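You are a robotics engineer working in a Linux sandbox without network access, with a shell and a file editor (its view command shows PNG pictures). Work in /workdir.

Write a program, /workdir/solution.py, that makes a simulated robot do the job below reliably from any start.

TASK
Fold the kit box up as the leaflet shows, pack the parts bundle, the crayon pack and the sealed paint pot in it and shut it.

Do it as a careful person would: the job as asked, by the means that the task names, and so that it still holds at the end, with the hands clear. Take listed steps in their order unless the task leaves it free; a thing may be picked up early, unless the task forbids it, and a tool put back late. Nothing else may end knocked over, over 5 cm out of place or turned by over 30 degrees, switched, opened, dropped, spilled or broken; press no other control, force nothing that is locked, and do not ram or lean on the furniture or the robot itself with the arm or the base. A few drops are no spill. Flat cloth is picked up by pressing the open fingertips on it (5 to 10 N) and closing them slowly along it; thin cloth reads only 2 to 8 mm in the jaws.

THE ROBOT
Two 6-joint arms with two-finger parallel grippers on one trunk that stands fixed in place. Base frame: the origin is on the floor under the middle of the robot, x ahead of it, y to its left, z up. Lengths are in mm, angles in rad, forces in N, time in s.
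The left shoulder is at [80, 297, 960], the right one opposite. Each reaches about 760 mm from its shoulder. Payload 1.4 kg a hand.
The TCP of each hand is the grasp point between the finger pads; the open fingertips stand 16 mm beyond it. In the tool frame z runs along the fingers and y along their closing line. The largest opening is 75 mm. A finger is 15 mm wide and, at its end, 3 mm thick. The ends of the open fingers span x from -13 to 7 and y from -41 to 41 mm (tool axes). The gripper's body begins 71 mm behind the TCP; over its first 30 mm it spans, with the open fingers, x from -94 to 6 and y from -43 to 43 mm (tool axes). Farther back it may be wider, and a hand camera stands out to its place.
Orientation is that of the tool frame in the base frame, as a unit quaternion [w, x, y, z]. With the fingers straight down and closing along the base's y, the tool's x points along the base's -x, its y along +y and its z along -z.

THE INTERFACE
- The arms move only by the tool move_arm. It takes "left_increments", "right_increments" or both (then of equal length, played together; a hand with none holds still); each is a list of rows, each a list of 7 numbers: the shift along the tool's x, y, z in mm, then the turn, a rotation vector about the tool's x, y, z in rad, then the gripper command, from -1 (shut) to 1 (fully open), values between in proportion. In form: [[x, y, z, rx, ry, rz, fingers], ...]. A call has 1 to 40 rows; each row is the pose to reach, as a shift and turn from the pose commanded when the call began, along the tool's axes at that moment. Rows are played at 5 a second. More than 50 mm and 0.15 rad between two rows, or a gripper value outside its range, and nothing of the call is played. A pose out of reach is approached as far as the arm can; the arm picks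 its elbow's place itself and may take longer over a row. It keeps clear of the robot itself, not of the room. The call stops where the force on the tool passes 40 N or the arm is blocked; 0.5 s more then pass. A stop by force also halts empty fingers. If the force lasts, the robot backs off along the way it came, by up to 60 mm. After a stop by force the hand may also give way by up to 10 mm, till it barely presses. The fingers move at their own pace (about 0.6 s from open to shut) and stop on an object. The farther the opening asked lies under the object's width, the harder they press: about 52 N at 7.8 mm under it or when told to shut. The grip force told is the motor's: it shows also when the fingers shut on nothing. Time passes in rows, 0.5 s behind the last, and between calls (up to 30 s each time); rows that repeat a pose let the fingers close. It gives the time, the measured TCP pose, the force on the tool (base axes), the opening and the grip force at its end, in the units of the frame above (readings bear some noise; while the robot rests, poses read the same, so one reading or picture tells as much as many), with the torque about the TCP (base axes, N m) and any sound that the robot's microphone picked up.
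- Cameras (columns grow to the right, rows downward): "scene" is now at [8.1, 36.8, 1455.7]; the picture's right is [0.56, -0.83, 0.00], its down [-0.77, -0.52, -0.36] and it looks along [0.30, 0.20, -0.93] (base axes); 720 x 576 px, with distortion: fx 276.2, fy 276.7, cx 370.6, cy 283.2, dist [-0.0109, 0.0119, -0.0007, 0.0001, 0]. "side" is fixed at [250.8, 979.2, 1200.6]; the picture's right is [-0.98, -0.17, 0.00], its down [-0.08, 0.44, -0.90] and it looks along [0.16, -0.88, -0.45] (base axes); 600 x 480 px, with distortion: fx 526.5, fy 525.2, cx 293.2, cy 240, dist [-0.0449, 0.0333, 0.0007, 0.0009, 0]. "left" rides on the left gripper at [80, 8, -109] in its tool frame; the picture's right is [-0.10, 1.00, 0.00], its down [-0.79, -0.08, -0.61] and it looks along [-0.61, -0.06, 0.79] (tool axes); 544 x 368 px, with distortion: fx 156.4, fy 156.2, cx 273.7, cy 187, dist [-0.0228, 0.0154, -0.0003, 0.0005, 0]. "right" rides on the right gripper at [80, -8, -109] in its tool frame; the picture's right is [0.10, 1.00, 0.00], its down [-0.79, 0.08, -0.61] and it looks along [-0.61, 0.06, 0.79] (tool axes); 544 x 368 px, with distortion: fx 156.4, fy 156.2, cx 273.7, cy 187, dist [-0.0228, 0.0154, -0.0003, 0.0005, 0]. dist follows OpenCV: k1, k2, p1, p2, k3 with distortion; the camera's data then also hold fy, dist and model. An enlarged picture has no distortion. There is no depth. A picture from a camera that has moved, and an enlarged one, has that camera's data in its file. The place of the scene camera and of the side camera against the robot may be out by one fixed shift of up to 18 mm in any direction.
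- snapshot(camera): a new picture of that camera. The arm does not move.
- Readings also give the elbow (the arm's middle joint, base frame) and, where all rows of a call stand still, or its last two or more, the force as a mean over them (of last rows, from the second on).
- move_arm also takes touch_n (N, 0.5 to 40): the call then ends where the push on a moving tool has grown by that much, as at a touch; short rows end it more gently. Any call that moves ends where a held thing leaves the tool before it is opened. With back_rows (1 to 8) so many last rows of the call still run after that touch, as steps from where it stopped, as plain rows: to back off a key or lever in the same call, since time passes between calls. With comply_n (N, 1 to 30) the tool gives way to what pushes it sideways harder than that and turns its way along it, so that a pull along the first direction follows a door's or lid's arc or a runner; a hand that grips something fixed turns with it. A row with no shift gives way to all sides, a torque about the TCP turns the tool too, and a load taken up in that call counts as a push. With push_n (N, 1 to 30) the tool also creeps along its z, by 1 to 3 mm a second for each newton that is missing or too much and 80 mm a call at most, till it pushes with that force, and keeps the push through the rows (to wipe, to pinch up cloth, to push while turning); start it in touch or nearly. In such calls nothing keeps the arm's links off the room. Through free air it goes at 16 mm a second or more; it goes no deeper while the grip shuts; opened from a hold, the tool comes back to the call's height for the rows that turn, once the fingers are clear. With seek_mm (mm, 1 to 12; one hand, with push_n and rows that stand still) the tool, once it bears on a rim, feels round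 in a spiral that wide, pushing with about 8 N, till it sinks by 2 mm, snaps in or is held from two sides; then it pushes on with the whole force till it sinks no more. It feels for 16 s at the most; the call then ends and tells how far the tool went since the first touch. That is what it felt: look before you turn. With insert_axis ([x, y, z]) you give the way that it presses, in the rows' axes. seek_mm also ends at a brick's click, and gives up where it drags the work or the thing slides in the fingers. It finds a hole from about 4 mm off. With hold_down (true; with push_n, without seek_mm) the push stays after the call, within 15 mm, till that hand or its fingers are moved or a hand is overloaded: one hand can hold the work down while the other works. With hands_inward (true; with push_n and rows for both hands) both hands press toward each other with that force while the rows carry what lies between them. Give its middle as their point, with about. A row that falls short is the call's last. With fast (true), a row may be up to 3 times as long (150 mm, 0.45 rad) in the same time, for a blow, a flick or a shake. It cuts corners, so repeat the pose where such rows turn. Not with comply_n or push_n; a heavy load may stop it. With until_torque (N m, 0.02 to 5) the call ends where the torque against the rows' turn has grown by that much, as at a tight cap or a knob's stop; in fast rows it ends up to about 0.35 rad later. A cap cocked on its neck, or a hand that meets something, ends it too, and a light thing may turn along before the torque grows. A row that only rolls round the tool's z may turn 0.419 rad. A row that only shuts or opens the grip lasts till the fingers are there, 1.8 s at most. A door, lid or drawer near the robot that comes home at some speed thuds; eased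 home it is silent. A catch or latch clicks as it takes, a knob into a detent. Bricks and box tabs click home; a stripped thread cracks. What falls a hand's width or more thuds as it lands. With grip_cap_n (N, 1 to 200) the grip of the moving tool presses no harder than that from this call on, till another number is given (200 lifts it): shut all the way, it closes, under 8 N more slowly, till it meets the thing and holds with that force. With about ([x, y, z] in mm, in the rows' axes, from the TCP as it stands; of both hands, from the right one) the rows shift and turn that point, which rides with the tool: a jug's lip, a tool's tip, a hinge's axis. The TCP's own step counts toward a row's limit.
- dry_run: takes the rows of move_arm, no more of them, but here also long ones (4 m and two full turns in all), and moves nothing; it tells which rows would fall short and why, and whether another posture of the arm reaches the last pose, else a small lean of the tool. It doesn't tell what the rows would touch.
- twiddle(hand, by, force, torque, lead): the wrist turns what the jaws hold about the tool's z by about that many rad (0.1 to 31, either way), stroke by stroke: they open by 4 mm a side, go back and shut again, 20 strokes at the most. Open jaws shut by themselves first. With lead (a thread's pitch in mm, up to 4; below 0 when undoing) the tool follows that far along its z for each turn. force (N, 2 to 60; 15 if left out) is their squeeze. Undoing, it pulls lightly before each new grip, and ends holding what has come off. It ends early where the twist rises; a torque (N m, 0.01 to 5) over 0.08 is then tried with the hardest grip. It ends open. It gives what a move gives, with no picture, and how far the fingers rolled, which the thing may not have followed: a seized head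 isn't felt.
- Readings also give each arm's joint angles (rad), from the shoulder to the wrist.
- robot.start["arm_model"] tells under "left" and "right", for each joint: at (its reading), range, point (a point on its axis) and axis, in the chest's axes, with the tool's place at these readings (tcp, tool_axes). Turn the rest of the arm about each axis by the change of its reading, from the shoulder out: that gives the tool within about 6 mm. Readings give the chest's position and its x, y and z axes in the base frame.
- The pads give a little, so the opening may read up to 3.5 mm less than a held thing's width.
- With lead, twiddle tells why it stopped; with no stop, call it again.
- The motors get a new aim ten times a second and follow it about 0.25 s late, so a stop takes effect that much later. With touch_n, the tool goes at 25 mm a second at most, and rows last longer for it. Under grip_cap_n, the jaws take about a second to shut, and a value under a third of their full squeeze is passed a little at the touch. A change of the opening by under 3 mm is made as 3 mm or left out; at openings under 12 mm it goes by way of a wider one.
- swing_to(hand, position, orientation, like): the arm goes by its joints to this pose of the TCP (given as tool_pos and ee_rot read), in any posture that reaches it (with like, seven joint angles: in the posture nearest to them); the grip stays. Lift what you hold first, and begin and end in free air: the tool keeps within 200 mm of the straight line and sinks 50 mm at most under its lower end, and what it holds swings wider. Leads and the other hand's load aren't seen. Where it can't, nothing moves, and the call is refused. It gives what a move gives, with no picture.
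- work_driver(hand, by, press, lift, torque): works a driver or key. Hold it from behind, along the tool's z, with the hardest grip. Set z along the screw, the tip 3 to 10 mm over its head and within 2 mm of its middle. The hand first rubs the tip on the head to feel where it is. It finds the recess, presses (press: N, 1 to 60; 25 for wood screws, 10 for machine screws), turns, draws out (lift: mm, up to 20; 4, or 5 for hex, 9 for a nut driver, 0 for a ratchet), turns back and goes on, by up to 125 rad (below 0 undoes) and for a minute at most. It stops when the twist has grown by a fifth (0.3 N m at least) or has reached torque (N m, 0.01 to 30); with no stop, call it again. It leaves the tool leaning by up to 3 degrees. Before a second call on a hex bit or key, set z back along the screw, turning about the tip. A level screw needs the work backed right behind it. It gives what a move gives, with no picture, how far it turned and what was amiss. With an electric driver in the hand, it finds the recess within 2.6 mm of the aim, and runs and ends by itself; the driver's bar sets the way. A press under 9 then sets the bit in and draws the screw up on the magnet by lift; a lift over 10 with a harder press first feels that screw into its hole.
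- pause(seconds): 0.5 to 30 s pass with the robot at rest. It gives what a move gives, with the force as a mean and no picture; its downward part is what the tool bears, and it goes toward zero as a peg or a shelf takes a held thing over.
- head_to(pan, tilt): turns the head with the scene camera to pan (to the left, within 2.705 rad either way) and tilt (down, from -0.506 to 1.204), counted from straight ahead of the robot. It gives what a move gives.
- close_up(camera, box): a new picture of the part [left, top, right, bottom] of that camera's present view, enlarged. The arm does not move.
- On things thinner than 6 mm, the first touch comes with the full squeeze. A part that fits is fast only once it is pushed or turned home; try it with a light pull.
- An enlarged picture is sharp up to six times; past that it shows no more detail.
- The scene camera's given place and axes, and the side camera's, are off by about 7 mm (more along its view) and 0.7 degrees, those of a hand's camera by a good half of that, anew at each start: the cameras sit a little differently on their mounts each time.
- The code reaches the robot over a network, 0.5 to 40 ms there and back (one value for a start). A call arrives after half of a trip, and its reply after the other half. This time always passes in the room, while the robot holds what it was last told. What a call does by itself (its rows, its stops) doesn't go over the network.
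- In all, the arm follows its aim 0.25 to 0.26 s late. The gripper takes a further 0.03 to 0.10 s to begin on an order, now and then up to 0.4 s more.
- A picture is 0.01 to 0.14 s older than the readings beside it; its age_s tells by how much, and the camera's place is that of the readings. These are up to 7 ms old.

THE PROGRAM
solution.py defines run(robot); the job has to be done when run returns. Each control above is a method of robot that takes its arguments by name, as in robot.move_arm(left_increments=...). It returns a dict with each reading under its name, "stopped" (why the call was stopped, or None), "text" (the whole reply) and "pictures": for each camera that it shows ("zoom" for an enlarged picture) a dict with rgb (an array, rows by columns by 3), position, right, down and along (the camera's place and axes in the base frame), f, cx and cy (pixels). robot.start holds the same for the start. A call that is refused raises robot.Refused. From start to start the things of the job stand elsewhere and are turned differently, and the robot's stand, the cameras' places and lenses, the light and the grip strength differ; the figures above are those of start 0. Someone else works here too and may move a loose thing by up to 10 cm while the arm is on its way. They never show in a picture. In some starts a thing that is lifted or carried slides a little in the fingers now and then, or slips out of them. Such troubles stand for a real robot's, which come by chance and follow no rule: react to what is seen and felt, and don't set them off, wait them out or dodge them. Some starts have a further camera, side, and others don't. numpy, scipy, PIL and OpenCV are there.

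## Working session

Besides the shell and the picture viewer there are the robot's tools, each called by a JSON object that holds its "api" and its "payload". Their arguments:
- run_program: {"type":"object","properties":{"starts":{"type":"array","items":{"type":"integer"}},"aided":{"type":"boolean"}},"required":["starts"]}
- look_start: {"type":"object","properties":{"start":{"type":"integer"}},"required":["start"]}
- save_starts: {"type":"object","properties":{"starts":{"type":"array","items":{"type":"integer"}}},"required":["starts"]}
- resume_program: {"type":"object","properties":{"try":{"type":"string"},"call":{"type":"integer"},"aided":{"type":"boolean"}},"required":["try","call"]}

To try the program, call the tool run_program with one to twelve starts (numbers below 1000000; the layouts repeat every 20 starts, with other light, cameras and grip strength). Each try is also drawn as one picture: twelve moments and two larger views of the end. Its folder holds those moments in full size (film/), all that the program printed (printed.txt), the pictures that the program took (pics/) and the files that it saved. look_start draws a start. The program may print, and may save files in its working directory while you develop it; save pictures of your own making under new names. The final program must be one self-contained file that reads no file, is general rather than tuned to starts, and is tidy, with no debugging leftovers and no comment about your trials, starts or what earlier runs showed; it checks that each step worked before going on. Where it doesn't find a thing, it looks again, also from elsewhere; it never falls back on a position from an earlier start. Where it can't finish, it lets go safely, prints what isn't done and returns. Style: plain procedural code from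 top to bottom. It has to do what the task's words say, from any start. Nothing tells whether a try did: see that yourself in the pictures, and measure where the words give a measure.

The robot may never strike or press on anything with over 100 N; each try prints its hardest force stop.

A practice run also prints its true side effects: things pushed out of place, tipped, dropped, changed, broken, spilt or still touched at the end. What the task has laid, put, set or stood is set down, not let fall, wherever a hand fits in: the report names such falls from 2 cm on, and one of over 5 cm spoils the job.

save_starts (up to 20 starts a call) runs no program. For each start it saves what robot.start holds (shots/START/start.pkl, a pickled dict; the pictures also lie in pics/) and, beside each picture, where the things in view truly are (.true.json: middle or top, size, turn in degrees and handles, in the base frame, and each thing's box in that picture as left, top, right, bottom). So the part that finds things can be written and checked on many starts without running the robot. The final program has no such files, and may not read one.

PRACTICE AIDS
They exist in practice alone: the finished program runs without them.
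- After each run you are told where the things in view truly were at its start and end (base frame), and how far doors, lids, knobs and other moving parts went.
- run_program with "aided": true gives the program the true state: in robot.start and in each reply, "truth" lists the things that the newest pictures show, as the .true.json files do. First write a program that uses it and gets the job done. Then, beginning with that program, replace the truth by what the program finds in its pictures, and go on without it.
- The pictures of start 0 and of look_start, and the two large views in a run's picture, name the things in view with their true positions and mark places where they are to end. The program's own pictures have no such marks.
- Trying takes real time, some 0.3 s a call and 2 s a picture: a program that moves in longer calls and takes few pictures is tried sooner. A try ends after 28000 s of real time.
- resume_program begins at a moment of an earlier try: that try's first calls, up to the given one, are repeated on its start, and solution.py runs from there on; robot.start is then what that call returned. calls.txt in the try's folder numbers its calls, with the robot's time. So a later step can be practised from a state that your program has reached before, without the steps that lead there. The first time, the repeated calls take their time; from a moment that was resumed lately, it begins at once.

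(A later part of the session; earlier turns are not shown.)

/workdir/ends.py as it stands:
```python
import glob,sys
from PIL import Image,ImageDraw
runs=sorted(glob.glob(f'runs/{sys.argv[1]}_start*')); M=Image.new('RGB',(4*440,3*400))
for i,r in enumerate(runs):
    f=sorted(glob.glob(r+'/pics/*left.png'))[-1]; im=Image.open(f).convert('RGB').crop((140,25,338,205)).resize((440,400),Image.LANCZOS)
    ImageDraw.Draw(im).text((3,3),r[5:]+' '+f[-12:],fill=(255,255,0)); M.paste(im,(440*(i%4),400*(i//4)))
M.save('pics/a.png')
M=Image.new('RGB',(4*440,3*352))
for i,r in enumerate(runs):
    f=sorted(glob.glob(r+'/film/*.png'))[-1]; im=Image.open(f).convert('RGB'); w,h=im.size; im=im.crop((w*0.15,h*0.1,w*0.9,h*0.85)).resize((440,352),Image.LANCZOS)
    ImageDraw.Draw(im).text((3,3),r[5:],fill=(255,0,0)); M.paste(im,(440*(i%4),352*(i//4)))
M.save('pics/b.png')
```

{"api": "run_program", "payload": {"starts": [223,224,234,235,236,237,238,239,240,245,249,253]}}

```text
start 223: the program ran to its end; ended at 969 s after 495 calls; force stops 0; side effects: none; picture: runs/181_start223/film.png
truly, at the start (base frame, mm): kit box middle [323.0, 158.0, 741.0], turned 63.0 degrees; parts bundle middle [497.0, -6.0, 755.0], turned 34.0 degrees; kit box inside top [322.0, 159.0, 743.0], turned 63.0 degrees; crayon pack middle [542.0, -72.0, 755.0], turned 34.0 degrees; sealed paint pot middle [587.0, -138.0, 759.0], turned 34.0 degrees; kit box front wall middle [413.0, 112.0, 741.0], turned to -0.0 degrees (shut 90.0, open 0.0); kit box right side middle [375.0, 258.0, 741.0], turned to 0.0 degrees (shut 90.0, open 0.0); kit box wall top middle [432.0, 102.0, 741.0], turned to 0.0 degrees (shut 90.0, open 0.0); kit box right front ear middle [465.0, 211.0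, 741.0], turned to 0.0 degrees (shut 90.0, open 0.0); kit box inner wall middle [451.0, 92.0, 741.0], turned to 0.0 degrees (shut 90.0, open 0.0); kit box back wall middle [234.0, 204.0, 741.0], turned to -0.0 degrees (shut 90.0, open 0.0); kit box left side middle [272.0, 58.0, 741.0], turned to 0.0 degrees (shut 90.0, open 0.0); kit box right back ear middle [287.0, 303.0, 741.0], turned to 0.0 degrees (shut 90.0, open 0.0); kit box left front ear middle [362.0, 12.0, 741.0], turned to 0.0 degrees (shut 90.0, open 0.0); kit box left back ear middle [184.0, 104.0, 741.0], turned to 0.0 degrees (shut 90.0, open 0.0); kit box lid middle [150.0, 248.0, 741.0], turned to -0.0 degrees (shut 90.0, open 0.0)
truly, at the end (base frame, mm): kit box middle [409.0, 117.0, 741.0], turned 29.0 degrees; parts bundle middle [413.0, 154.0, 751.0], turned 30.0 degrees; kit box inside top [408.0, 118.0, 743.0], turned 29.0 degrees; crayon pack middle [455.0, 102.0, 751.0], turned 30.0 degrees; sealed paint pot middle [381.0, 69.0, 755.0], turned 37.0 degrees
truly, parts that move: kit box front wall turns from 90 (shut) to 0 (open) degrees: -0 at the start, -0.2 to 91.2 on the way, 89.2 at the end; kit box right side turns from 90 (shut) to 0 (open) degrees: 0 at the start, 0 to 150.7 on the way, 89.4 at the end; kit box wall top turns from 90 (shut) to 0 (open) degrees: 0 at the start, -0.1 to 98.4 on the way, 88.3 at the end; kit box right front ear turns from 90 (shut) to 0 (open) degrees: 0 at the start, -38.3 to 147.3 on the way, 89.4 at the end; kit box inner wall turns from 90 (shut) to 0 (open) degrees: 0 at the start, -0.1 to 100.6 on the way, 90.6 at the end; kit box back wall turns from 90 (shut) to 0 (open) degrees: -0 at the start, -1.6 to 91.3 on the way, 87.4 at the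 end; kit box left side turns from 90 (shut) to 0 (open) degrees: 0 at the start, 0 to 145.1 on the way, 89.4 at the end; kit box right back ear turns from 90 (shut) to 0 (open) degrees: 0 at the start, -38.9 to 165.6 on the way, 89.2 at the end
415 s, fold ear: out of reach. Trying again.
741 s, put in: the right hand can't reach its work. Trying again.

start 224: the program ran to its end; ended at 981 s after 474 calls; force stops 0; side effects: none; picture: runs/181_start224/film.png
truly, at the start (base frame, mm): kit box middle [431.0, 137.0, 741.0], turned 54.0 degrees; parts bundle middle [594.0, -34.0, 755.0], turned 146.0 degrees; kit box inside top [430.0, 138.0, 743.0], turned 54.0 degrees; crayon pack middle [639.0, 33.0, 755.0], turned 146.0 degrees; sealed paint pot middle [684.0, 99.0, 759.0], turned 146.0 degrees; kit box lid middle [274.0, 253.0, 741.0], turned to 0.0 degrees (shut 90.0, open 0.0); kit box back wall middle [350.0, 196.0, 741.0], turned to -0.0 degrees (shut 90.0, open 0.0); kit box right lid wing middle [333.0, 337.0, 741.0], turned to 0.0 degrees (shut 90.0, open 0.0); kit box right back ear middle [418.0, 286.0, 741.0], turned to 0.0 degrees (shut 90.0, open 0.0); kit box left lid wing middle [211.0, 171.0, 741.0], turned to 0.0 degrees (shut 90.0, open 0.0); kit box lid flap middle [201.0, 306.0, 741.0], turned to 0.0 degrees (shut 90.0, open 0.0); kit box left back ear middle [285.0, 105.0, 741.0], turned to 0.0 degrees (shut 90.0, open 0.0); kit box right side middle [498.0, 228.0, 741.0], turned to 0.0 degrees (shut 90.0, open 0.0); kit box left side middle [365.0, 46.0, 741.0], turned to 0.0 degrees (shut 90.0, open 0.0); kit box front wall middle [512.0, 78.0, 741.0], turned to -0.0 degrees (shut 90.0, open 0.0); kit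 box right front ear middle [579.0, 168.0, 741.0], turned to 0.0 degrees (shut 90.0, open 0.0)
truly, at the end (base frame, mm): kit box middle [438.0, 139.0, 741.0], turned 37.0 degrees; parts bundle middle [438.0, 183.0, 751.0], turned -144.0 degrees; kit box inside top [437.0, 140.0, 743.0], turned 37.0 degrees; crayon pack middle [480.0, 132.0, 751.0], turned -143.0 degrees; sealed paint pot middle [427.0, 102.0, 755.0], turned -161.0 degrees
truly, parts that move: kit box lid turns from 90 (shut) to 0 (open) degrees: 0 at the start, -0.5 to 96.2 on the way, 96.2 at the end; kit box back wall turns from 90 (shut) to 0 (open) degrees: -0 at the start, -2 to 91.2 on the way, 86.2 at the end; kit box right lid wing turns from 90 (shut) to 0 (open) degrees: 0 at the start, -0.3 to 158.2 on the way, 92.3 at the end; kit box right back ear turns from 90 (shut) to 0 (open) degrees: 0 at the start, -37.2 to 162 on the way, 89.2 at the end; kit box left lid wing turns from 90 (shut) to 0 (open) degrees: 0 at the start, 0 to 161.6 on the way, 93 at the end; kit box lid flap turns from 90 (shut) to 0 (open) degrees: 0 at the start, -17.4 to 115 on the way, 82.9 at the end; kit box left back ear turns from 90 (shut) to 0 (open) degrees: 0 at the start, -24.1 to 165.4 on the way, 89.2 at the end; kit box right side turns from 90 (shut) to 0 (open) degrees: 0 at the start, 0 to 150.3 on the way, 90.5 at the end

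start 234: the program ran to its end; ended at 999 s after 493 calls; force stops 0; side effects: none; picture: runs/181_start234/film.png
truly, at the start (base frame, mm): kit box middle [377.0, 249.0, 741.0], turned 68.0 degrees; parts bundle middle [528.0, -32.0, 755.0], turned 107.0 degrees; kit box inside top [375.0, 250.0, 743.0], turned 68.0 degrees; crayon pack middle [605.0, -8.0, 755.0], turned 107.0 degrees; sealed paint pot middle [681.0, 15.0, 759.0], turned 107.0 degrees; kit box back wall middle [284.0, 286.0, 741.0], turned to -0.0 degrees (shut 90.0, open 0.0); kit box left side middle [335.0, 145.0, 741.0], turned to 0.0 degrees (shut 90.0, open 0.0); kit box left back ear middle [243.0, 182.0, 741.0], turned to 0.0 degrees (shut 90.0, open 0.0); kit box front wall middle [470.0, 212.0, 741.0], turned to -0.0 degrees (shut 90.0, open 0.0); kit box left front ear middle [429.0, 108.0, 741.0], turned to 0.0 degrees (shut 90.0, open 0.0); kit box right side middle [419.0, 354.0, 741.0], turned to 0.0 degrees (shut 90.0, open 0.0); kit box wall top middle [490.0, 204.0, 741.0], turned to 0.0 degrees (shut 90.0, open 0.0); kit box right back ear middle [326.0, 390.0, 741.0], turned to 0.0 degrees (shut 90.0, open 0.0); kit box lid middle [195.0, 322.0, 741.0], turned to 0.0 degrees (shut 90.0, open 0.0); kit box left lid wing middle [155.0, 226.0, 741.0], turned to 0.0 degrees (shut 90.0, open 0.0); kit box inner wall middle [510.0, 196.0, 741.0], turned to 0.0 degrees (shut 90.0, open 0.0)
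truly, at the end (base frame, mm): kit box middle [440.0, 130.0, 741.0], turned 37.0 degrees; parts bundle middle [438.0, 171.0, 751.0], turned 39.0 degrees; kit box inside top [439.0, 132.0, 743.0], turned 37.0 degrees; crayon pack middle [481.0, 118.0, 751.0], turned -143.0 degrees; sealed paint pot middle [419.0, 88.0, 755.0], turned 117.0 degrees
truly, parts that move: kit box back wall turns from 90 (shut) to 0 (open) degrees: -0 at the start, -2.1 to 91 on the way, 86.4 at the end; kit box left side turns from 90 (shut) to 0 (open) degrees: 0 at the start, 0 to 145.1 on the way, 89.5 at the end; kit box left back ear turns from 90 (shut) to 0 (open) degrees: 0 at the start, -21.1 to 166.5 on the way, 89.2 at the end; kit box front wall turns from 90 (shut) to 0 (open) degrees: -0 at the start, -0 to 90.9 on the way, 89.2 at the end; kit box left front ear turns from 90 (shut) to 0 (open) degrees: 0 at the start, -20.6 to 142.1 on the way, 89.4 at the end; kit box right side turns from 90 (shut) to 0 (open) degrees: 0 at the start, 0 to 150.8 on the way, 89.9 at the end; kit box wall top turns from 90 (shut) to 0 (open) degrees: 0 at the start, 0 to 98.6 on the way, 86.6 at the end; kit box right back ear turns from 90 (shut) to 0 (open) degrees: 0 at the start, -39.5 to 167.6 on the way, 89.5 at the end
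102 s, fold side: the right side did not come off the table. Trying again.

start 235: the program ran to its end; ended at 1011 s after 500 calls; force stops 0; side effects: none; picture: runs/181_start235/film.png
truly, at the start (base frame, mm): kit box middle [390.0, 110.0, 741.0], turned 18.0 degrees; parts bundle middle [620.0, 1.0, 755.0], turned 50.0 degrees; kit box inside top [390.0, 112.0, 743.0], turned 18.0 degrees; crayon pack middle [681.0, -51.0, 755.0], turned 50.0 degrees; sealed paint pot middle [742.0, -103.0, 759.0], turned 50.0 degrees; kit box left back ear middle [252.0, 169.0, 741.0], turned to 0.0 degrees (shut 90.0, open 0.0); kit box back wall middle [359.0, 205.0, 741.0], turned to -0.0 degrees (shut 90.0, open 0.0); kit box left side middle [284.0, 74.0, 741.0], turned to 0.0 degrees (shut 90.0, open 0.0); kit box left lid wing middle [230.0, 265.0, 741.0], turned to 0.0 degrees (shut 90.0, open 0.0); kit box left front ear middle [316.0, -21.0, 741.0], turned to 0.0 degrees (shut 90.0, open 0.0); kit box lid middle [329.0, 295.0, 741.0], turned to 0.0 degrees (shut 90.0, open 0.0); kit box inner wall middle [436.0, -26.0, 741.0], turned to 0.0 degrees (shut 90.0, open 0.0); kit box wall top middle [429.0, -6.0, 741.0], turned to 0.0 degrees (shut 90.0, open 0.0); kit box right back ear middle [466.0, 240.0, 741.0], turned to 0.0 degrees (shut 90.0, open 0.0); kit box front wall middle [422.0, 15.0, 741.0], turned to -0.0 degrees (shut 90.0, open 0.0); kit box lid flap middle [300.0, 381.0, 741.0], turned to 0.0 degrees (shut 90.0, open 0.0)
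truly, at the end (base frame, mm): kit box middle [389.0, 130.0, 741.0], turned 20.0 degrees; parts bundle middle [400.0, 164.0, 751.0], turned 21.0 degrees; kit box inside top [388.0, 131.0, 743.0], turned 20.0 degrees; crayon pack middle [430.0, 108.0, 751.0], turned 20.0 degrees; sealed paint pot middle [358.0, 93.0, 755.0], turned 56.0 degrees
truly, parts that move: kit box left back ear turns from 90 (shut) to 0 (open) degrees: 0 at the start, -25.6 to 161.2 on the way, 91 at the end; kit box back wall turns from 90 (shut) to 0 (open) degrees: -0 at the start, -2 to 91.7 on the way, 86.9 at the end; kit box left side turns from 90 (shut) to 0 (open) degrees: 0 at the start, 0 to 146.7 on the way, 89.5 at the end; kit box left lid wing turns from 90 (shut) to 0 (open) degrees: 0 at the start, 0 to 160.1 on the way, 93.1 at the end; kit box left front ear turns from 90 (shut) to 0 (open) degrees: 0 at the start, -25.1 to 147.8 on the way, 89.4 at the end; kit box lid turns from 90 (shut) to 0 (open) degrees: 0 at the start, -0.4 to 95.5 on the way, 95.5 at the end; kit box inner wall turns from 90 (shut) to 0 (open) degrees: 0 at the start, 0 to 108.8 on the way, 93.7 at the end; kit box wall top turns from 90 (shut) to 0 (open) degrees: 0 at the start, 0 to 98.2 on the way, 85.1 at the end

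start 236: the program ran to its end; ended at 1123 s after 558 calls; force stops 0; side effects: none; picture: runs/181_start236/film.png
truly, at the start (base frame, mm): kit box middle [311.0, 93.0, 741.0], turned 24.0 degrees; parts bundle middle [660.0, -128.0, 755.0], turned -135.0 degrees; kit box inside top [310.0, 95.0, 743.0], turned 24.0 degrees; crayon pack middle [603.0, -72.0, 755.0], turned -135.0 degrees; sealed paint pot middle [547.0, -15.0, 759.0], turned -135.0 degrees; kit box left front ear middle [250.0, -45.0, 741.0], turned to 0.0 degrees (shut 90.0, open 0.0); kit box inner wall middle [370.0, -38.0, 741.0], turned to 0.0 degrees (shut 90.0, open 0.0); kit box wall top middle [361.0, -18.0, 741.0], turned to 0.0 degrees (shut 90.0, open 0.0); kit box back wall middle [270.0, 185.0, 741.0], turned to -0.0 degrees (shut 90.0, open 0.0); kit box front wall middle [352.0, 2.0, 741.0], turned to -0.0 degrees (shut 90.0, open 0.0); kit box right side middle [414.0, 140.0, 741.0], turned to 0.0 degrees (shut 90.0, open 0.0); kit box right back ear middle [373.0, 230.0, 741.0], turned to 0.0 degrees (shut 90.0, open 0.0); kit box left side middle [208.0, 47.0, 741.0], turned to 0.0 degrees (shut 90.0, open 0.0); kit box left back ear middle [168.0, 138.0, 741.0], turned to 0.0 degrees (shut 90.0, open 0.0); kit box right front ear middle [455.0, 47.0, 741.0], turned to 0.0 degrees (shut 90.0, open 0.0); kit box lid middle [231.0, 272.0, 741.0], turned to 0.0 degrees (shut 90.0, open 0.0)
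truly, at the end (base frame, mm): kit box middle [440.0, 90.0, 741.0], turned 39.0 degrees; parts bundle middle [445.0, 131.0, 751.0], turned -140.0 degrees; kit box inside top [439.0, 92.0, 743.0], turned 39.0 degrees; crayon pack middle [483.0, 79.0, 751.0], turned -141.0 degrees; sealed paint pot middle [417.0, 44.0, 755.0], turned -127.0 degrees
truly, parts that move: kit box left front ear turns from 90 (shut) to 0 (open) degrees: 0 at the start, -25.1 to 155.8 on the way, 89.5 at the end; kit box inner wall turns from 90 (shut) to 0 (open) degrees: 0 at the start, 0 to 103.1 on the way, 89.8 at the end; kit box wall top turns from 90 (shut) to 0 (open) degrees: 0 at the start, 0 to 98.5 on the way, 89.1 at the end; kit box back wall turns from 90 (shut) to 0 (open) degrees: -0 at the start, -2 to 90.9 on the way, 86.2 at the end; kit box front wall turns from 90 (shut) to 0 (open) degrees: -0 at the start, -0 to 91.4 on the way, 89.2 at the end; kit box right side turns from 90 (shut) to 0 (open) degrees: 0 at the start, 0 to 152.3 on the way, 89.6 at the end; kit box right back ear turns from 90 (shut) to 0 (open) degrees: 0 at the start, -44.4 to 165.9 on the way, 89.4 at the end; kit box left side turns from 90 (shut) to 0 (open) degrees: 0 at the start, 0 to 146.7 on the way, 89.9 at the end
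112 s, fold side: the right side did not come off the table. Trying again.
224 s, fold side: the left side did not come off the table. Trying again.
264 s, fold side: the left side did not come off the table. Trying again.
398 s, fold ear: the left front ear does not stay in. Trying again.
444 s, fold ear: the left front ear does not stay in. Trying again.

start 237: the program ran to its end; ended at 1066 s after 514 calls; force stops 0; side effects: none; picture: runs/181_start237/film.png
truly, at the start (base frame, mm): kit box middle [368.0, 93.0, 741.0], turned 31.0 degrees; parts bundle middle [690.0, -169.0, 755.0], turned -121.0 degrees; kit box inside top [367.0, 95.0, 743.0], turned 31.0 degrees; crayon pack middle [621.0, -128.0, 755.0], turned -121.0 degrees; sealed paint pot middle [553.0, -86.0, 759.0], turned -121.0 degrees; kit box back wall middle [316.0, 179.0, 741.0], turned to -0.0 degrees (shut 90.0, open 0.0); kit box left back ear middle [221.0, 121.0, 741.0], turned to 0.0 degrees (shut 90.0, open 0.0); kit box lid middle [267.0, 261.0, 741.0], turned to 0.0 degrees (shut 90.0, open 0.0); kit box left side middle [271.0, 35.0, 741.0], turned to 0.0 degrees (shut 90.0, open 0.0); kit box left lid wing middle [177.0, 210.0, 741.0], turned to 0.0 degrees (shut 90.0, open 0.0); kit box right back ear middle [413.0, 236.0, 741.0], turned to 0.0 degrees (shut 90.0, open 0.0); kit box right side middle [465.0, 151.0, 741.0], turned to 0.0 degrees (shut 90.0, open 0.0); kit box right lid wing middle [355.0, 316.0, 741.0], turned to 0.0 degrees (shut 90.0, open 0.0); kit box front wall middle [420.0, 7.0, 741.0], turned to -0.0 degrees (shut 90.0, open 0.0); kit box lid flap middle [221.0, 338.0, 741.0], turned to 0.0 degrees (shut 90.0, open 0.0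); kit box left front ear middle [324.0, -51.0, 741.0], turned to 0.0 degrees (shut 90.0, open 0.0)
truly, at the end (base frame, mm): kit box middle [466.0, 107.0, 741.0], turned 52.0 degrees; parts bundle middle [456.0, 140.0, 751.0], turned -127.0 degrees; kit box inside top [464.0, 108.0, 743.0], turned 52.0 degrees; crayon pack middle [507.0, 104.0, 751.0], turned -127.0 degrees; sealed paint pot middle [452.0, 55.0, 755.0], turned -91.0 degrees; t-shirt leaflet middle [326.0, 935.0, 873.0], turned -45.0 degrees
truly, parts that move: kit box back wall turns from 90 (shut) to 0 (open) degrees: -0 at the start, -1.7 to 90.9 on the way, 86.3 at the end; kit box left back ear turns from 90 (shut) to 0 (open) degrees: 0 at the start, -22.4 to 160 on the way, 90 at the end; kit box lid turns from 90 (shut) to 0 (open) degrees: 0 at the start, -0.5 to 96 on the way, 96 at the end; kit box left side turns from 90 (shut) to 0 (open) degrees: 0 at the start, 0 to 145.6 on the way, 89.6 at the end; kit box left lid wing turns from 90 (shut) to 0 (open) degrees: 0 at the start, -0.2 to 158.6 on the way, 93.3 at the end; kit box right back ear turns from 90 (shut) to 0 (open) degrees: 0 at the start, -41.9 to 164.5 on the way, 89.8 at the end; kit box right side turns from 90 (shut) to 0 (open) degrees: 0 at the start, 0 to 151.6 on the way, 89.6 at the end; kit box right lid wing turns from 90 (shut) to 0 (open) degrees: 0 at the start, -0.2 to 163 on the way, 92.7 at the end
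103 s, fold side: the right side did not come off the table. Trying again.
158 s, fold side: the right side did not come up. Trying again.
281 s, fold side: the left side did not come off the table. Trying again.

start 238: the program ran to its end; ended at 1164 s after 577 calls; force stops 0; side effects: none; picture: runs/181_start238/film.png
truly, at the start (base frame, mm): kit box middle [376.0, 122.0, 741.0], turned 35.0 degrees; parts bundle middle [658.0, -39.0, 755.0], turned -37.0 degrees; kit box inside top [375.0, 123.0, 743.0], turned 35.0 degrees; crayon pack middle [610.0, -103.0, 755.0], turned -37.0 degrees; sealed paint pot middle [563.0, -168.0, 759.0], turned -37.0 degrees; kit box left front ear middle [342.0, -25.0, 741.0], turned to 0.0 degrees (shut 90.0, open 0.0); kit box back wall middle [319.0, 204.0, 741.0], turned to -0.0 degrees (shut 90.0, open 0.0); kit box left back ear middle [227.0, 139.0, 741.0], turned to 0.0 degrees (shut 90.0, open 0.0); kit box left side middle [284.0, 57.0, 741.0], turned to 0.0 degrees (shut 90.0, open 0.0); kit box inner wall middle [459.0, 4.0, 741.0], turned to 0.0 degrees (shut 90.0, open 0.0); kit box lid middle [264.0, 282.0, 741.0], turned to 0.0 degrees (shut 90.0, open 0.0); kit box wall top middle [446.0, 22.0, 741.0], turned to 0.0 degrees (shut 90.0, open 0.0); kit box left lid wing middle [178.0, 225.0, 741.0], turned to 0.0 degrees (shut 90.0, open 0.0); kit box front wall middle [434.0, 40.0, 741.0], turned to -0.0 degrees (shut 90.0, open 0.0); kit box right back ear middle [411.0, 268.0, 741.0], turned to 0.0 degrees (shut 90.0, open 0.0); kit box right side middle [468.0, 187.0, 741.0], turned to 0.0 degrees (shut 90.0, open 0.0)
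truly, at the end (base frame, mm): kit box middle [459.0, 95.0, 741.0], turned 49.0 degrees; parts bundle middle [455.0, 134.0, 751.0], turned 49.0 degrees; kit box inside top [458.0, 96.0, 743.0], turned 49.0 degrees; crayon pack middle [505.0, 97.0, 751.0], turned 47.0 degrees; sealed paint pot middle [448.0, 49.0, 755.0], turned 1.0 degrees
truly, parts that move: kit box left front ear turns from 90 (shut) to 0 (open) degrees: 0 at the start, -24.3 to 142.1 on the way, 89.4 at the end; kit box back wall turns from 90 (shut) to 0 (open) degrees: -0 at the start, -1 to 91.7 on the way, 86.5 at the end; kit box left back ear turns from 90 (shut) to 0 (open) degrees: 0 at the start, -24.8 to 160 on the way, 91.2 at the end; kit box left side turns from 90 (shut) to 0 (open) degrees: 0 at the start, 0 to 146.4 on the way, 89.6 at the end; kit box inner wall turns from 90 (shut) to 0 (open) degrees: 0 at the start, 0 to 109.7 on the way, 90.4 at the end; kit box lid turns from 90 (shut) to 0 (open) degrees: 0 at the start, -0.6 to 95.9 on the way, 95.9 at the end; kit box wall top turns from 90 (shut) to 0 (open) degrees: 0 at the start, 0 to 98.6 on the way, 88.5 at the end; kit box left lid wing turns from 90 (shut) to 0 (open) degrees: 0 at the start, -0.2 to 157 on the way, 92.3 at the end
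107 s, fold side: the right side did not come off the table. Trying again.
147 s, fold side: the right side did not come off the table. Trying again.
280 s, fold side: the left side did not come off the table. Trying again.
349 s, fold side: the left side did not come up. Trying again.

start 239: the program ran to its end; ended at 945 s after 464 calls; force stops 0; side effects: none; picture: runs/181_start239/film.png
truly, at the start (base frame, mm): kit box middle [366.0, 97.0, 741.0], turned 21.0 degrees; parts bundle middle [685.0, -191.0, 755.0], turned -141.0 degrees; kit box inside top [365.0, 99.0, 743.0], turned 21.0 degrees; crayon pack middle [634.0, -129.0, 755.0], turned -141.0 degrees; sealed paint pot middle [584.0, -67.0, 759.0], turned -141.0 degrees; kit box back wall middle [331.0, 191.0, 741.0], turned to -0.0 degrees (shut 90.0, open 0.0); kit box left back ear middle [226.0, 151.0, 741.0], turned to 0.0 degrees (shut 90.0, open 0.0); kit box left side middle [261.0, 58.0, 741.0], turned to 0.0 degrees (shut 90.0, open 0.0); kit box lid middle [297.0, 280.0, 741.0], turned to 0.0 degrees (shut 90.0, open 0.0); kit box left lid wing middle [200.0, 246.0, 741.0], turned to 0.0 degrees (shut 90.0, open 0.0); kit box right back ear middle [436.0, 230.0, 741.0], turned to 0.0 degrees (shut 90.0, open 0.0); kit box right side middle [471.0, 137.0, 741.0], turned to 0.0 degrees (shut 90.0, open 0.0); kit box front wall middle [401.0, 3.0, 741.0], turned to -0.0 degrees (shut 90.0, open 0.0); kit box left front ear middle [297.0, -37.0, 741.0], turned to 0.0 degrees (shut 90.0, open 0.0); kit box right lid wing middle [393.0, 319.0, 741.0], turned to 0.0 degrees (shut 90.0, open 0.0); kit box wall top middle [409.0, -17.0, 741.0], turned to 0.0 degrees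 (shut 90.0, open 0.0)
truly, at the end (base frame, mm): kit box middle [458.0, 120.0, 741.0], turned 43.0 degrees; parts bundle middle [456.0, 159.0, 751.0], turned -135.0 degrees; kit box inside top [457.0, 121.0, 743.0], turned 43.0 degrees; crayon pack middle [501.0, 113.0, 751.0], turned -138.0 degrees; sealed paint pot middle [440.0, 72.0, 755.0], turned -122.0 degrees
truly, parts that move: kit box back wall turns from 90 (shut) to 0 (open) degrees: -0 at the start, -2 to 91 on the way, 86.9 at the end; kit box left back ear turns from 90 (shut) to 0 (open) degrees: 0 at the start, -24.5 to 164.2 on the way, 94.4 at the end; kit box left side turns from 90 (shut) to 0 (open) degrees: 0 at the start, 0 to 146.4 on the way, 89.7 at the end; kit box lid turns from 90 (shut) to 0 (open) degrees: 0 at the start, -0.4 to 95.5 on the way, 95.5 at the end; kit box left lid wing turns from 90 (shut) to 0 (open) degrees: 0 at the start, 0 to 159.4 on the way, 92.4 at the end; kit box right back ear turns from 90 (shut) to 0 (open) degrees: 0 at the start, -38.3 to 167.4 on the way, 94.2 at the end; kit box right side turns from 90 (shut) to 0 (open) degrees: 0 at the start, 0 to 151 on the way, 89.9 at the end; kit box front wall turns from 90 (shut) to 0 (open) degrees: -0 at the start, -0.2 to 91.7 on the way, 89.2 at the end

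start 240: the program ran to its end; ended at 638 s after 321 calls; force stops 0; side effects: none; picture: runs/181_start240/film.png
truly, at the start (base frame, mm): kit box middle [360.0, 256.0, 741.0], turned 23.0 degrees; parts bundle middle [610.0, 120.0, 755.0], turned 31.0 degrees; kit box inside top [359.0, 257.0, 743.0], turned 23.0 degrees; crayon pack middle [652.0, 51.0, 755.0], turned 31.0 degrees; sealed paint pot middle [693.0, -17.0, 759.0], turned 31.0 degrees; kit box left side middle [256.0, 212.0, 741.0], turned to 0.0 degrees (shut 90.0, open 0.0); kit box back wall middle [321.0, 348.0, 741.0], turned to -0.0 degrees (shut 90.0, open 0.0); kit box front wall middle [398.0, 163.0, 741.0], turned to -0.0 degrees (shut 90.0, open 0.0); kit box left back ear middle [218.0, 304.0, 741.0], turned to 0.0 degrees (shut 90.0, open 0.0); kit box right side middle [464.0, 299.0, 741.0], turned to 0.0 degrees (shut 90.0, open 0.0); kit box wall top middle [407.0, 143.0, 741.0], turned to 0.0 degrees (shut 90.0, open 0.0); kit box left front ear middle [295.0, 119.0, 741.0], turned to 0.0 degrees (shut 90.0, open 0.0); kit box inner wall middle [415.0, 123.0, 741.0], turned to 0.0 degrees (shut 90.0, open 0.0); kit box right back ear middle [425.0, 391.0, 741.0], turned to 0.0 degrees (shut 90.0, open 0.0); kit box right front ear middle [502.0, 206.0, 741.0], turned to 0.0 degrees (shut 90.0, open 0.0); kit box lid middle [284.0, 436.0, 741.0], turned to 0.0 degrees (shut 90.0, open 0.0)
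truly, at the end (base frame, mm): kit box middle [337.0, 230.0, 741.0], turned 23.0 degrees; parts bundle middle [612.0, 111.0, 755.0], turned 33.0 degrees; kit box inside top [336.0, 231.0, 743.0], turned 23.0 degrees; crayon pack middle [655.0, 44.0, 755.0], turned 33.0 degrees; sealed paint pot middle [698.0, -23.0, 759.0], turned 33.0 degrees; kit box lid flap middle [226.0, 493.0, 742.0], turned to 1.1 degrees (shut 90.0, open 0.0); kit box left lid wing middle [165.0, 372.0, 742.0], turned to 0.3 degrees (shut 90.0, open 0.0); kit box lid middle [261.0, 410.0, 741.0], turned to -0.0 degrees (shut 90.0, open 0.0); kit box right lid wing middle [356.0, 452.0, 742.0], turned to 1.3 degrees (shut 90.0, open 0.0); kit box left back ear middle [208.0, 283.0, 759.0], turned to -6.9 degrees (shut 90.0, open 0.0); kit box back wall middle [298.0, 322.0, 741.0], turned to 0.0 degrees (shut 90.0, open 0.0); kit box right back ear middle [393.0, 360.0, 759.0], turned to -17.1 degrees (shut 90.0, open 0.0)
truly, parts that move: kit box left side turns from 90 (shut) to 0 (open) degrees: 0 at the start, 0 to 144.7 on the way, 84 at the end; kit box back wall turns from 90 (shut) to 0 (open) degrees: -0 at the start, -0.4 to 14.9 on the way, 0 at the end; kit box front wall turns from 90 (shut) to 0 (open) degrees: -0 at the start, -0 to 90.9 on the way, 49.3 at the end; kit box left back ear turns from 90 (shut) to 0 (open) degrees: 0 at the start, -20 to 0.5 on the way, -6.9 at the end; kit box right side turns from 90 (shut) to 0 (open) degrees: 0 at the start, 0 to 152.7 on the way, 83.9 at the end; kit box wall top turns from 90 (shut) to 0 (open) degrees: 0 at the start, 0 to 98.6 on the way, 57.5 at the end; kit box left front ear turns from 90 (shut) to 0 (open) degrees: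 0 at the start, -19.6 to 146.1 on the way, 85 at the end; kit box inner wall turns from 90 (shut) to 0 (open) degrees: 0 at the start, 0 to 40.3 on the way, 27.9 at the end
98 s, fold side: the right side did not come off the table. Trying again.
401 s, fold front: the front wall's tabs did not click. Trying again.
457 s, fold front: the wall's top did not come down. Trying again.
498 s, fold front: out of reach. Trying again.
539 s, fold front: out of reach. Trying again.
578 s, fold front: out of reach. Trying again.
Not done: folding the box, packing the goods, shutting the box (out of reach).

start 245: the program ran to its end; ended at 1016 s after 528 calls; force stops 0; side effects: none; picture: runs/181_start245/film.png
truly, at the start (base frame, mm): kit box middle [300.0, 151.0, 741.0], turned 25.0 degrees; parts bundle middle [443.0, -64.0, 755.0], turned 108.0 degrees; kit box inside top [299.0, 152.0, 743.0], turned 25.0 degrees; crayon pack middle [519.0, -39.0, 755.0], turned 108.0 degrees; sealed paint pot middle [595.0, -15.0, 759.0], turned 108.0 degrees; kit box back wall middle [257.0, 242.0, 741.0], turned to -0.0 degrees (shut 90.0, open 0.0); kit box right side middle [402.0, 199.0, 741.0], turned to 0.0 degrees (shut 90.0, open 0.0); kit box left side middle [198.0, 103.0, 741.0], turned to 0.0 degrees (shut 90.0, open 0.0); kit box front wall middle [342.0, 60.0, 741.0], turned to -0.0 degrees (shut 90.0, open 0.0); kit box right back ear middle [359.0, 288.0, 741.0], turned to 0.0 degrees (shut 90.0, open 0.0); kit box left back ear middle [156.0, 193.0, 741.0], turned to 0.0 degrees (shut 90.0, open 0.0); kit box wall top middle [352.0, 40.0, 741.0], turned to 0.0 degrees (shut 90.0, open 0.0); kit box inner wall middle [361.0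, 21.0, 741.0], turned to 0.0 degrees (shut 90.0, open 0.0); kit box right front ear middle [444.0, 107.0, 741.0], turned to 0.0 degrees (shut 90.0, open 0.0); kit box left front ear middle [241.0, 12.0, 741.0], turned to 0.0 degrees (shut 90.0, open 0.0); kit box lid middle [217.0, 328.0, 741.0], turned to 0.0 degrees (shut 90.0, open 0.0)
truly, at the end (base frame, mm): kit box middle [412.0, 111.0, 741.0], turned 24.0 degrees; parts bundle middle [424.0, 149.0, 751.0], turned -153.0 degrees; kit box inside top [412.0, 113.0, 743.0], turned 24.0 degrees; crayon pack middle [458.0, 95.0, 751.0], turned -155.0 degrees; sealed paint pot middle [383.0, 66.0, 755.0], turned 105.0 degrees; box leaflet middle [479.0, 452.0, 873.0], turned -40.0 degrees
truly, parts that move: kit box back wall turns from 90 (shut) to 0 (open) degrees: -0 at the start, -2.1 to 91 on the way, 86.5 at the end; kit box right side turns from 90 (shut) to 0 (open) degrees: 0 at the start, 0 to 152.5 on the way, 89.5 at the end; kit box left side turns from 90 (shut) to 0 (open) degrees: 0 at the start, 0 to 145.1 on the way, 90 at the end; kit box front wall turns from 90 (shut) to 0 (open) degrees: -0 at the start, -0 to 91.1 on the way, 89.2 at the end; kit box right back ear turns from 90 (shut) to 0 (open) degrees: 0 at the start, -45.6 to 164.5 on the way, 89.9 at the end; kit box left back ear turns from 90 (shut) to 0 (open) degrees: 0 at the start, -21.1 to 161.9 on the way, 89.4 at the end; kit box wall top turns from 90 (shut) to 0 (open) degrees: 0 at the start, 0 to 98 on the way, 84.6 at the end; kit box inner wall turns from 90 (shut) to 0 (open) degrees: 0 at the start, 0 to 103.2 on the way, 94.3 at the end
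98 s, fold side: the right side did not come off the table. Trying again.

start 249: the program ran to its end; ended at 296 s after 169 calls; force stops 0; side effects: none; picture: runs/181_start249/film.png
truly, at the start (base frame, mm): kit box middle [341.0, 171.0, 741.0], turned 47.0 degrees; parts bundle middle [614.0, 2.0, 755.0], turned -5.0 degrees; kit box inside top [340.0, 172.0, 743.0], turned 47.0 degrees; crayon pack middle [607.0, -78.0, 755.0], turned -5.0 degrees; sealed paint pot middle [600.0, -157.0, 759.0], turned -5.0 degrees; kit box back wall middle [268.0, 239.0, 741.0], turned to -0.0 degrees (shut 90.0, open 0.0); kit box right side middle [418.0, 253.0, 741.0], turned to 0.0 degrees (shut 90.0, open 0.0); kit box front wall middle [415.0, 102.0, 741.0], turned to -0.0 degrees (shut 90.0, open 0.0); kit box left front ear middle [339.0, 20.0, 741.0], turned to 0.0 degrees (shut 90.0, open 0.0); kit box right back ear middle [345.0, 321.0, 741.0], turned to 0.0 degrees (shut 90.0, open 0.0); kit box left side middle [265.0, 88.0, 741.0], turned to 0.0 degrees (shut 90.0, open 0.0); kit box wall top middle [431.0, 87.0, 741.0], turned to 0.0 degrees (shut 90.0, open 0.0); kit box right front ear middle [492.0, 184.0, 741.0], turned to 0.0 degrees (shut 90.0, open 0.0); kit box inner wall middle [446.0, 73.0, 741.0], turned to 0.0 degrees (shut 90.0, open 0.0); kit box left back ear middle [192.0, 156.0, 741.0], turned to 0.0 degrees (shut 90.0, open 0.0); kit box lid middle [199.0, 304.0, 741.0], turned to 0.0 degrees (shut 90.0, open 0.0)
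truly, at the end (base frame, mm): kit box middle [341.0, 171.0, 741.0], turned 47.0 degrees; parts bundle middle [614.0, 2.0, 755.0], turned -5.0 degrees; kit box inside top [340.0, 172.0, 743.0], turned 47.0 degrees; crayon pack middle [607.0, -78.0, 755.0], turned -5.0 degrees; sealed paint pot middle [600.0, -157.0, 759.0], turned -5.0 degrees; kit box lid flap middle [132.0, 366.0, 741.0], turned to 0.0 degrees (shut 90.0, open 0.0); kit box right lid wing middle [267.0, 381.0, 741.0], turned to 0.0 degrees (shut 90.0, open 0.0); kit box lid middle [199.0, 304.0, 741.0], turned to 0.0 degrees (shut 90.0, open 0.0); kit box left lid wing middle [126.0, 230.0, 741.0], turned to 0.0 degrees (shut 90.0, open 0.0); kit box right back ear middle [345.0, 321.0, 741.0], turned to 0.0 degrees (shut 90.0, open 0.0); kit box back wall middle [268.0, 239.0, 741.0], turned to -0.0 degrees (shut 90.0, open 0.0)
truly, parts that move: kit box back wall turns from 90 (shut) to 0 (open) degrees: -0 at the start, -0 to -0 on the way, -0 at the end; kit box right side turns from 90 (shut) to 0 (open) degrees: 0 at the start, 0 to 0 on the way, 0 at the end; kit box front wall turns from 90 (shut) to 0 (open) degrees: -0 at the start, -0 to -0 on the way, -0 at the end; kit box left front ear turns from 90 (shut) to 0 (open) degrees: 0 at the start, 0 to 0 on the way, 0 at the end; kit box right back ear turns from 90 (shut) to 0 (open) degrees: 0 at the start, 0 to 0 on the way, 0 at the end; kit box left side turns from 90 (shut) to 0 (open) degrees: 0 at the start, 0 to 0 on the way, 0 at the end; kit box wall top turns from 90 (shut) to 0 (open) degrees: 0 at the start, 0 to 0 on the way, 0 at the end; kit box right front ear turns from 90 (shut) to 0 (open) degrees: 0 at the start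, 0 to 0 on the way, 0 at the end
82 s, calibrate: the looks at the blank don't agree. Trying again.
153 s, calibrate: the looks at the blank don't agree. Trying again.
223 s, calibrate: the looks at the blank don't agree. Trying again.
Not done: folding the box, packing the goods, shutting the box (the looks at the blank don't agree).

start 253: the program ran to its end; ended at 1396 s after 697 calls; force stops 0; side effects: none; picture: runs/181_start253/film.png
truly, at the start (base frame, mm): kit box middle [333.0, 202.0, 741.0], turned 69.0 degrees; parts bundle middle [655.0, -74.0, 755.0], turned -141.0 degrees; kit box inside top [332.0, 203.0, 743.0], turned 69.0 degrees; crayon pack middle [605.0, -11.0, 755.0], turned -141.0 degrees; sealed paint pot middle [555.0, 51.0, 759.0], turned -141.0 degrees; kit box right side middle [373.0, 307.0, 741.0], turned to 0.0 degrees (shut 90.0, open 0.0); kit box back wall middle [239.0, 237.0, 741.0], turned to -0.0 degrees (shut 90.0, open 0.0); kit box right back ear middle [280.0, 342.0, 741.0], turned to 0.0 degrees (shut 90.0, open 0.0); kit box front wall middle [427.0, 167.0, 741.0], turned to -0.0 degrees (shut 90.0, open 0.0); kit box wall top middle [447.0, 159.0, 741.0], turned to 0.0 degrees (shut 90.0, open 0.0); kit box left side middle [293.0, 97.0, 741.0], turned to 0.0 degrees (shut 90.0, open 0.0); kit box right front ear middle [467.0, 272.0, 741.0], turned to 0.0 degrees (shut 90.0, open 0.0); kit box inner wall middle [468.0, 151.0, 741.0], turned to 0.0 degrees (shut 90.0, open 0.0); kit box left back ear middle [201.0, 132.0, 741.0], turned to 0.0 degrees (shut 90.0, open 0.0); kit box lid middle [151.0, 271.0, 741.0], turned to 0.0 degrees (shut 90.0, open 0.0); kit box left front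 ear middle [388.0, 61.0, 741.0], turned to 0.0 degrees (shut 90.0, open 0.0)
truly, at the end (base frame, mm): kit box middle [449.0, 190.0, 741.0], turned 49.0 degrees; parts bundle middle [433.0, 165.0, 751.0], turned -131.0 degrees; kit box inside top [447.0, 191.0, 743.0], turned 49.0 degrees; crayon pack middle [478.0, 145.0, 751.0], turned -130.0 degrees; sealed paint pot middle [443.0, 101.0, 755.0], turned -141.0 degrees; kit box lid flap middle [369.0, 258.0, 933.0], turned to -44.4 degrees (shut 90.0, open 0.0); kit box lid middle [372.0, 256.0, 846.0], turned to 45.9 degrees (shut 90.0, open 0.0); kit box right lid wing middle [441.0, 314.0, 847.0], turned to 91.5 degrees (shut 90.0, open 0.0); kit box left lid wing middle [324.0, 178.0, 847.0], turned to 86.4 degrees (shut 90.0, open 0.0); kit box back wall middle [377.0, 251.0, 755.0], turned to 48.2 degrees (shut 90.0, open 0.0); kit box right back ear middle [437.0, 297.0, 760.0], turned to 88.9 degrees (shut 90.0, open 0.0)
truly, parts that move: kit box right side turns from 90 (shut) to 0 (open) degrees: 0 at the start, 0 to 150.8 on the way, 88.3 at the end; kit box back wall turns from 90 (shut) to 0 (open) degrees: -0 at the start, -0.4 to 91.5 on the way, 48.2 at the end; kit box right back ear turns from 90 (shut) to 0 (open) degrees: 0 at the start, -39 to 169 on the way, 88.9 at the end; kit box front wall turns from 90 (shut) to 0 (open) degrees: -0 at the start, -0 to 91.2 on the way, 89.2 at the end; kit box wall top turns from 90 (shut) to 0 (open) degrees: 0 at the start, 0 to 97.6 on the way, 82.1 at the end; kit box left side turns from 90 (shut) to 0 (open) degrees: 0 at the start, 0 to 143.9 on the way, 88.7 at the end; kit box right front ear turns from 90 (shut) to 0 (open) degrees: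 0 at the start, -38.5 to 150.2 on the way, 89.4 at the end; kit box inner wall turns from 90 (shut) to 0 (open) degrees: 0 at the start, 0 to 112 on the way, 96.6 at the end
220 s, fold side: the left side did not come up. Trying again.
257 s, fold side: the left side does not stay up. Trying again.
1051 s, shut: the box is not to be seen. Trying again.
1254 s, shut: the lid does not stay shut. Trying again.
1330 s, shut: the left hand can't reach its work. Trying again.
Not done: shutting the box (the lid does not stay shut).
```

```bash
cd /workdir; cmp solution.py sol_v10.py && echo same; python3 ends.py 181; ls -la pics/a.png pics/b.png; ls runs | tail -15
```

```text
same
-rw-r--r-- 1 agent agent 1904670 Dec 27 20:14 pics/a.png
-rw-r--r-- 1 agent agent 1849690 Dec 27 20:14 pics/b.png
180_start231
180_start232
180_start233
181_start223
181_start224
181_start234
181_start235
181_start236
181_start237
181_start238
181_start239
181_start240
181_start245
181_start249
181_start253
```

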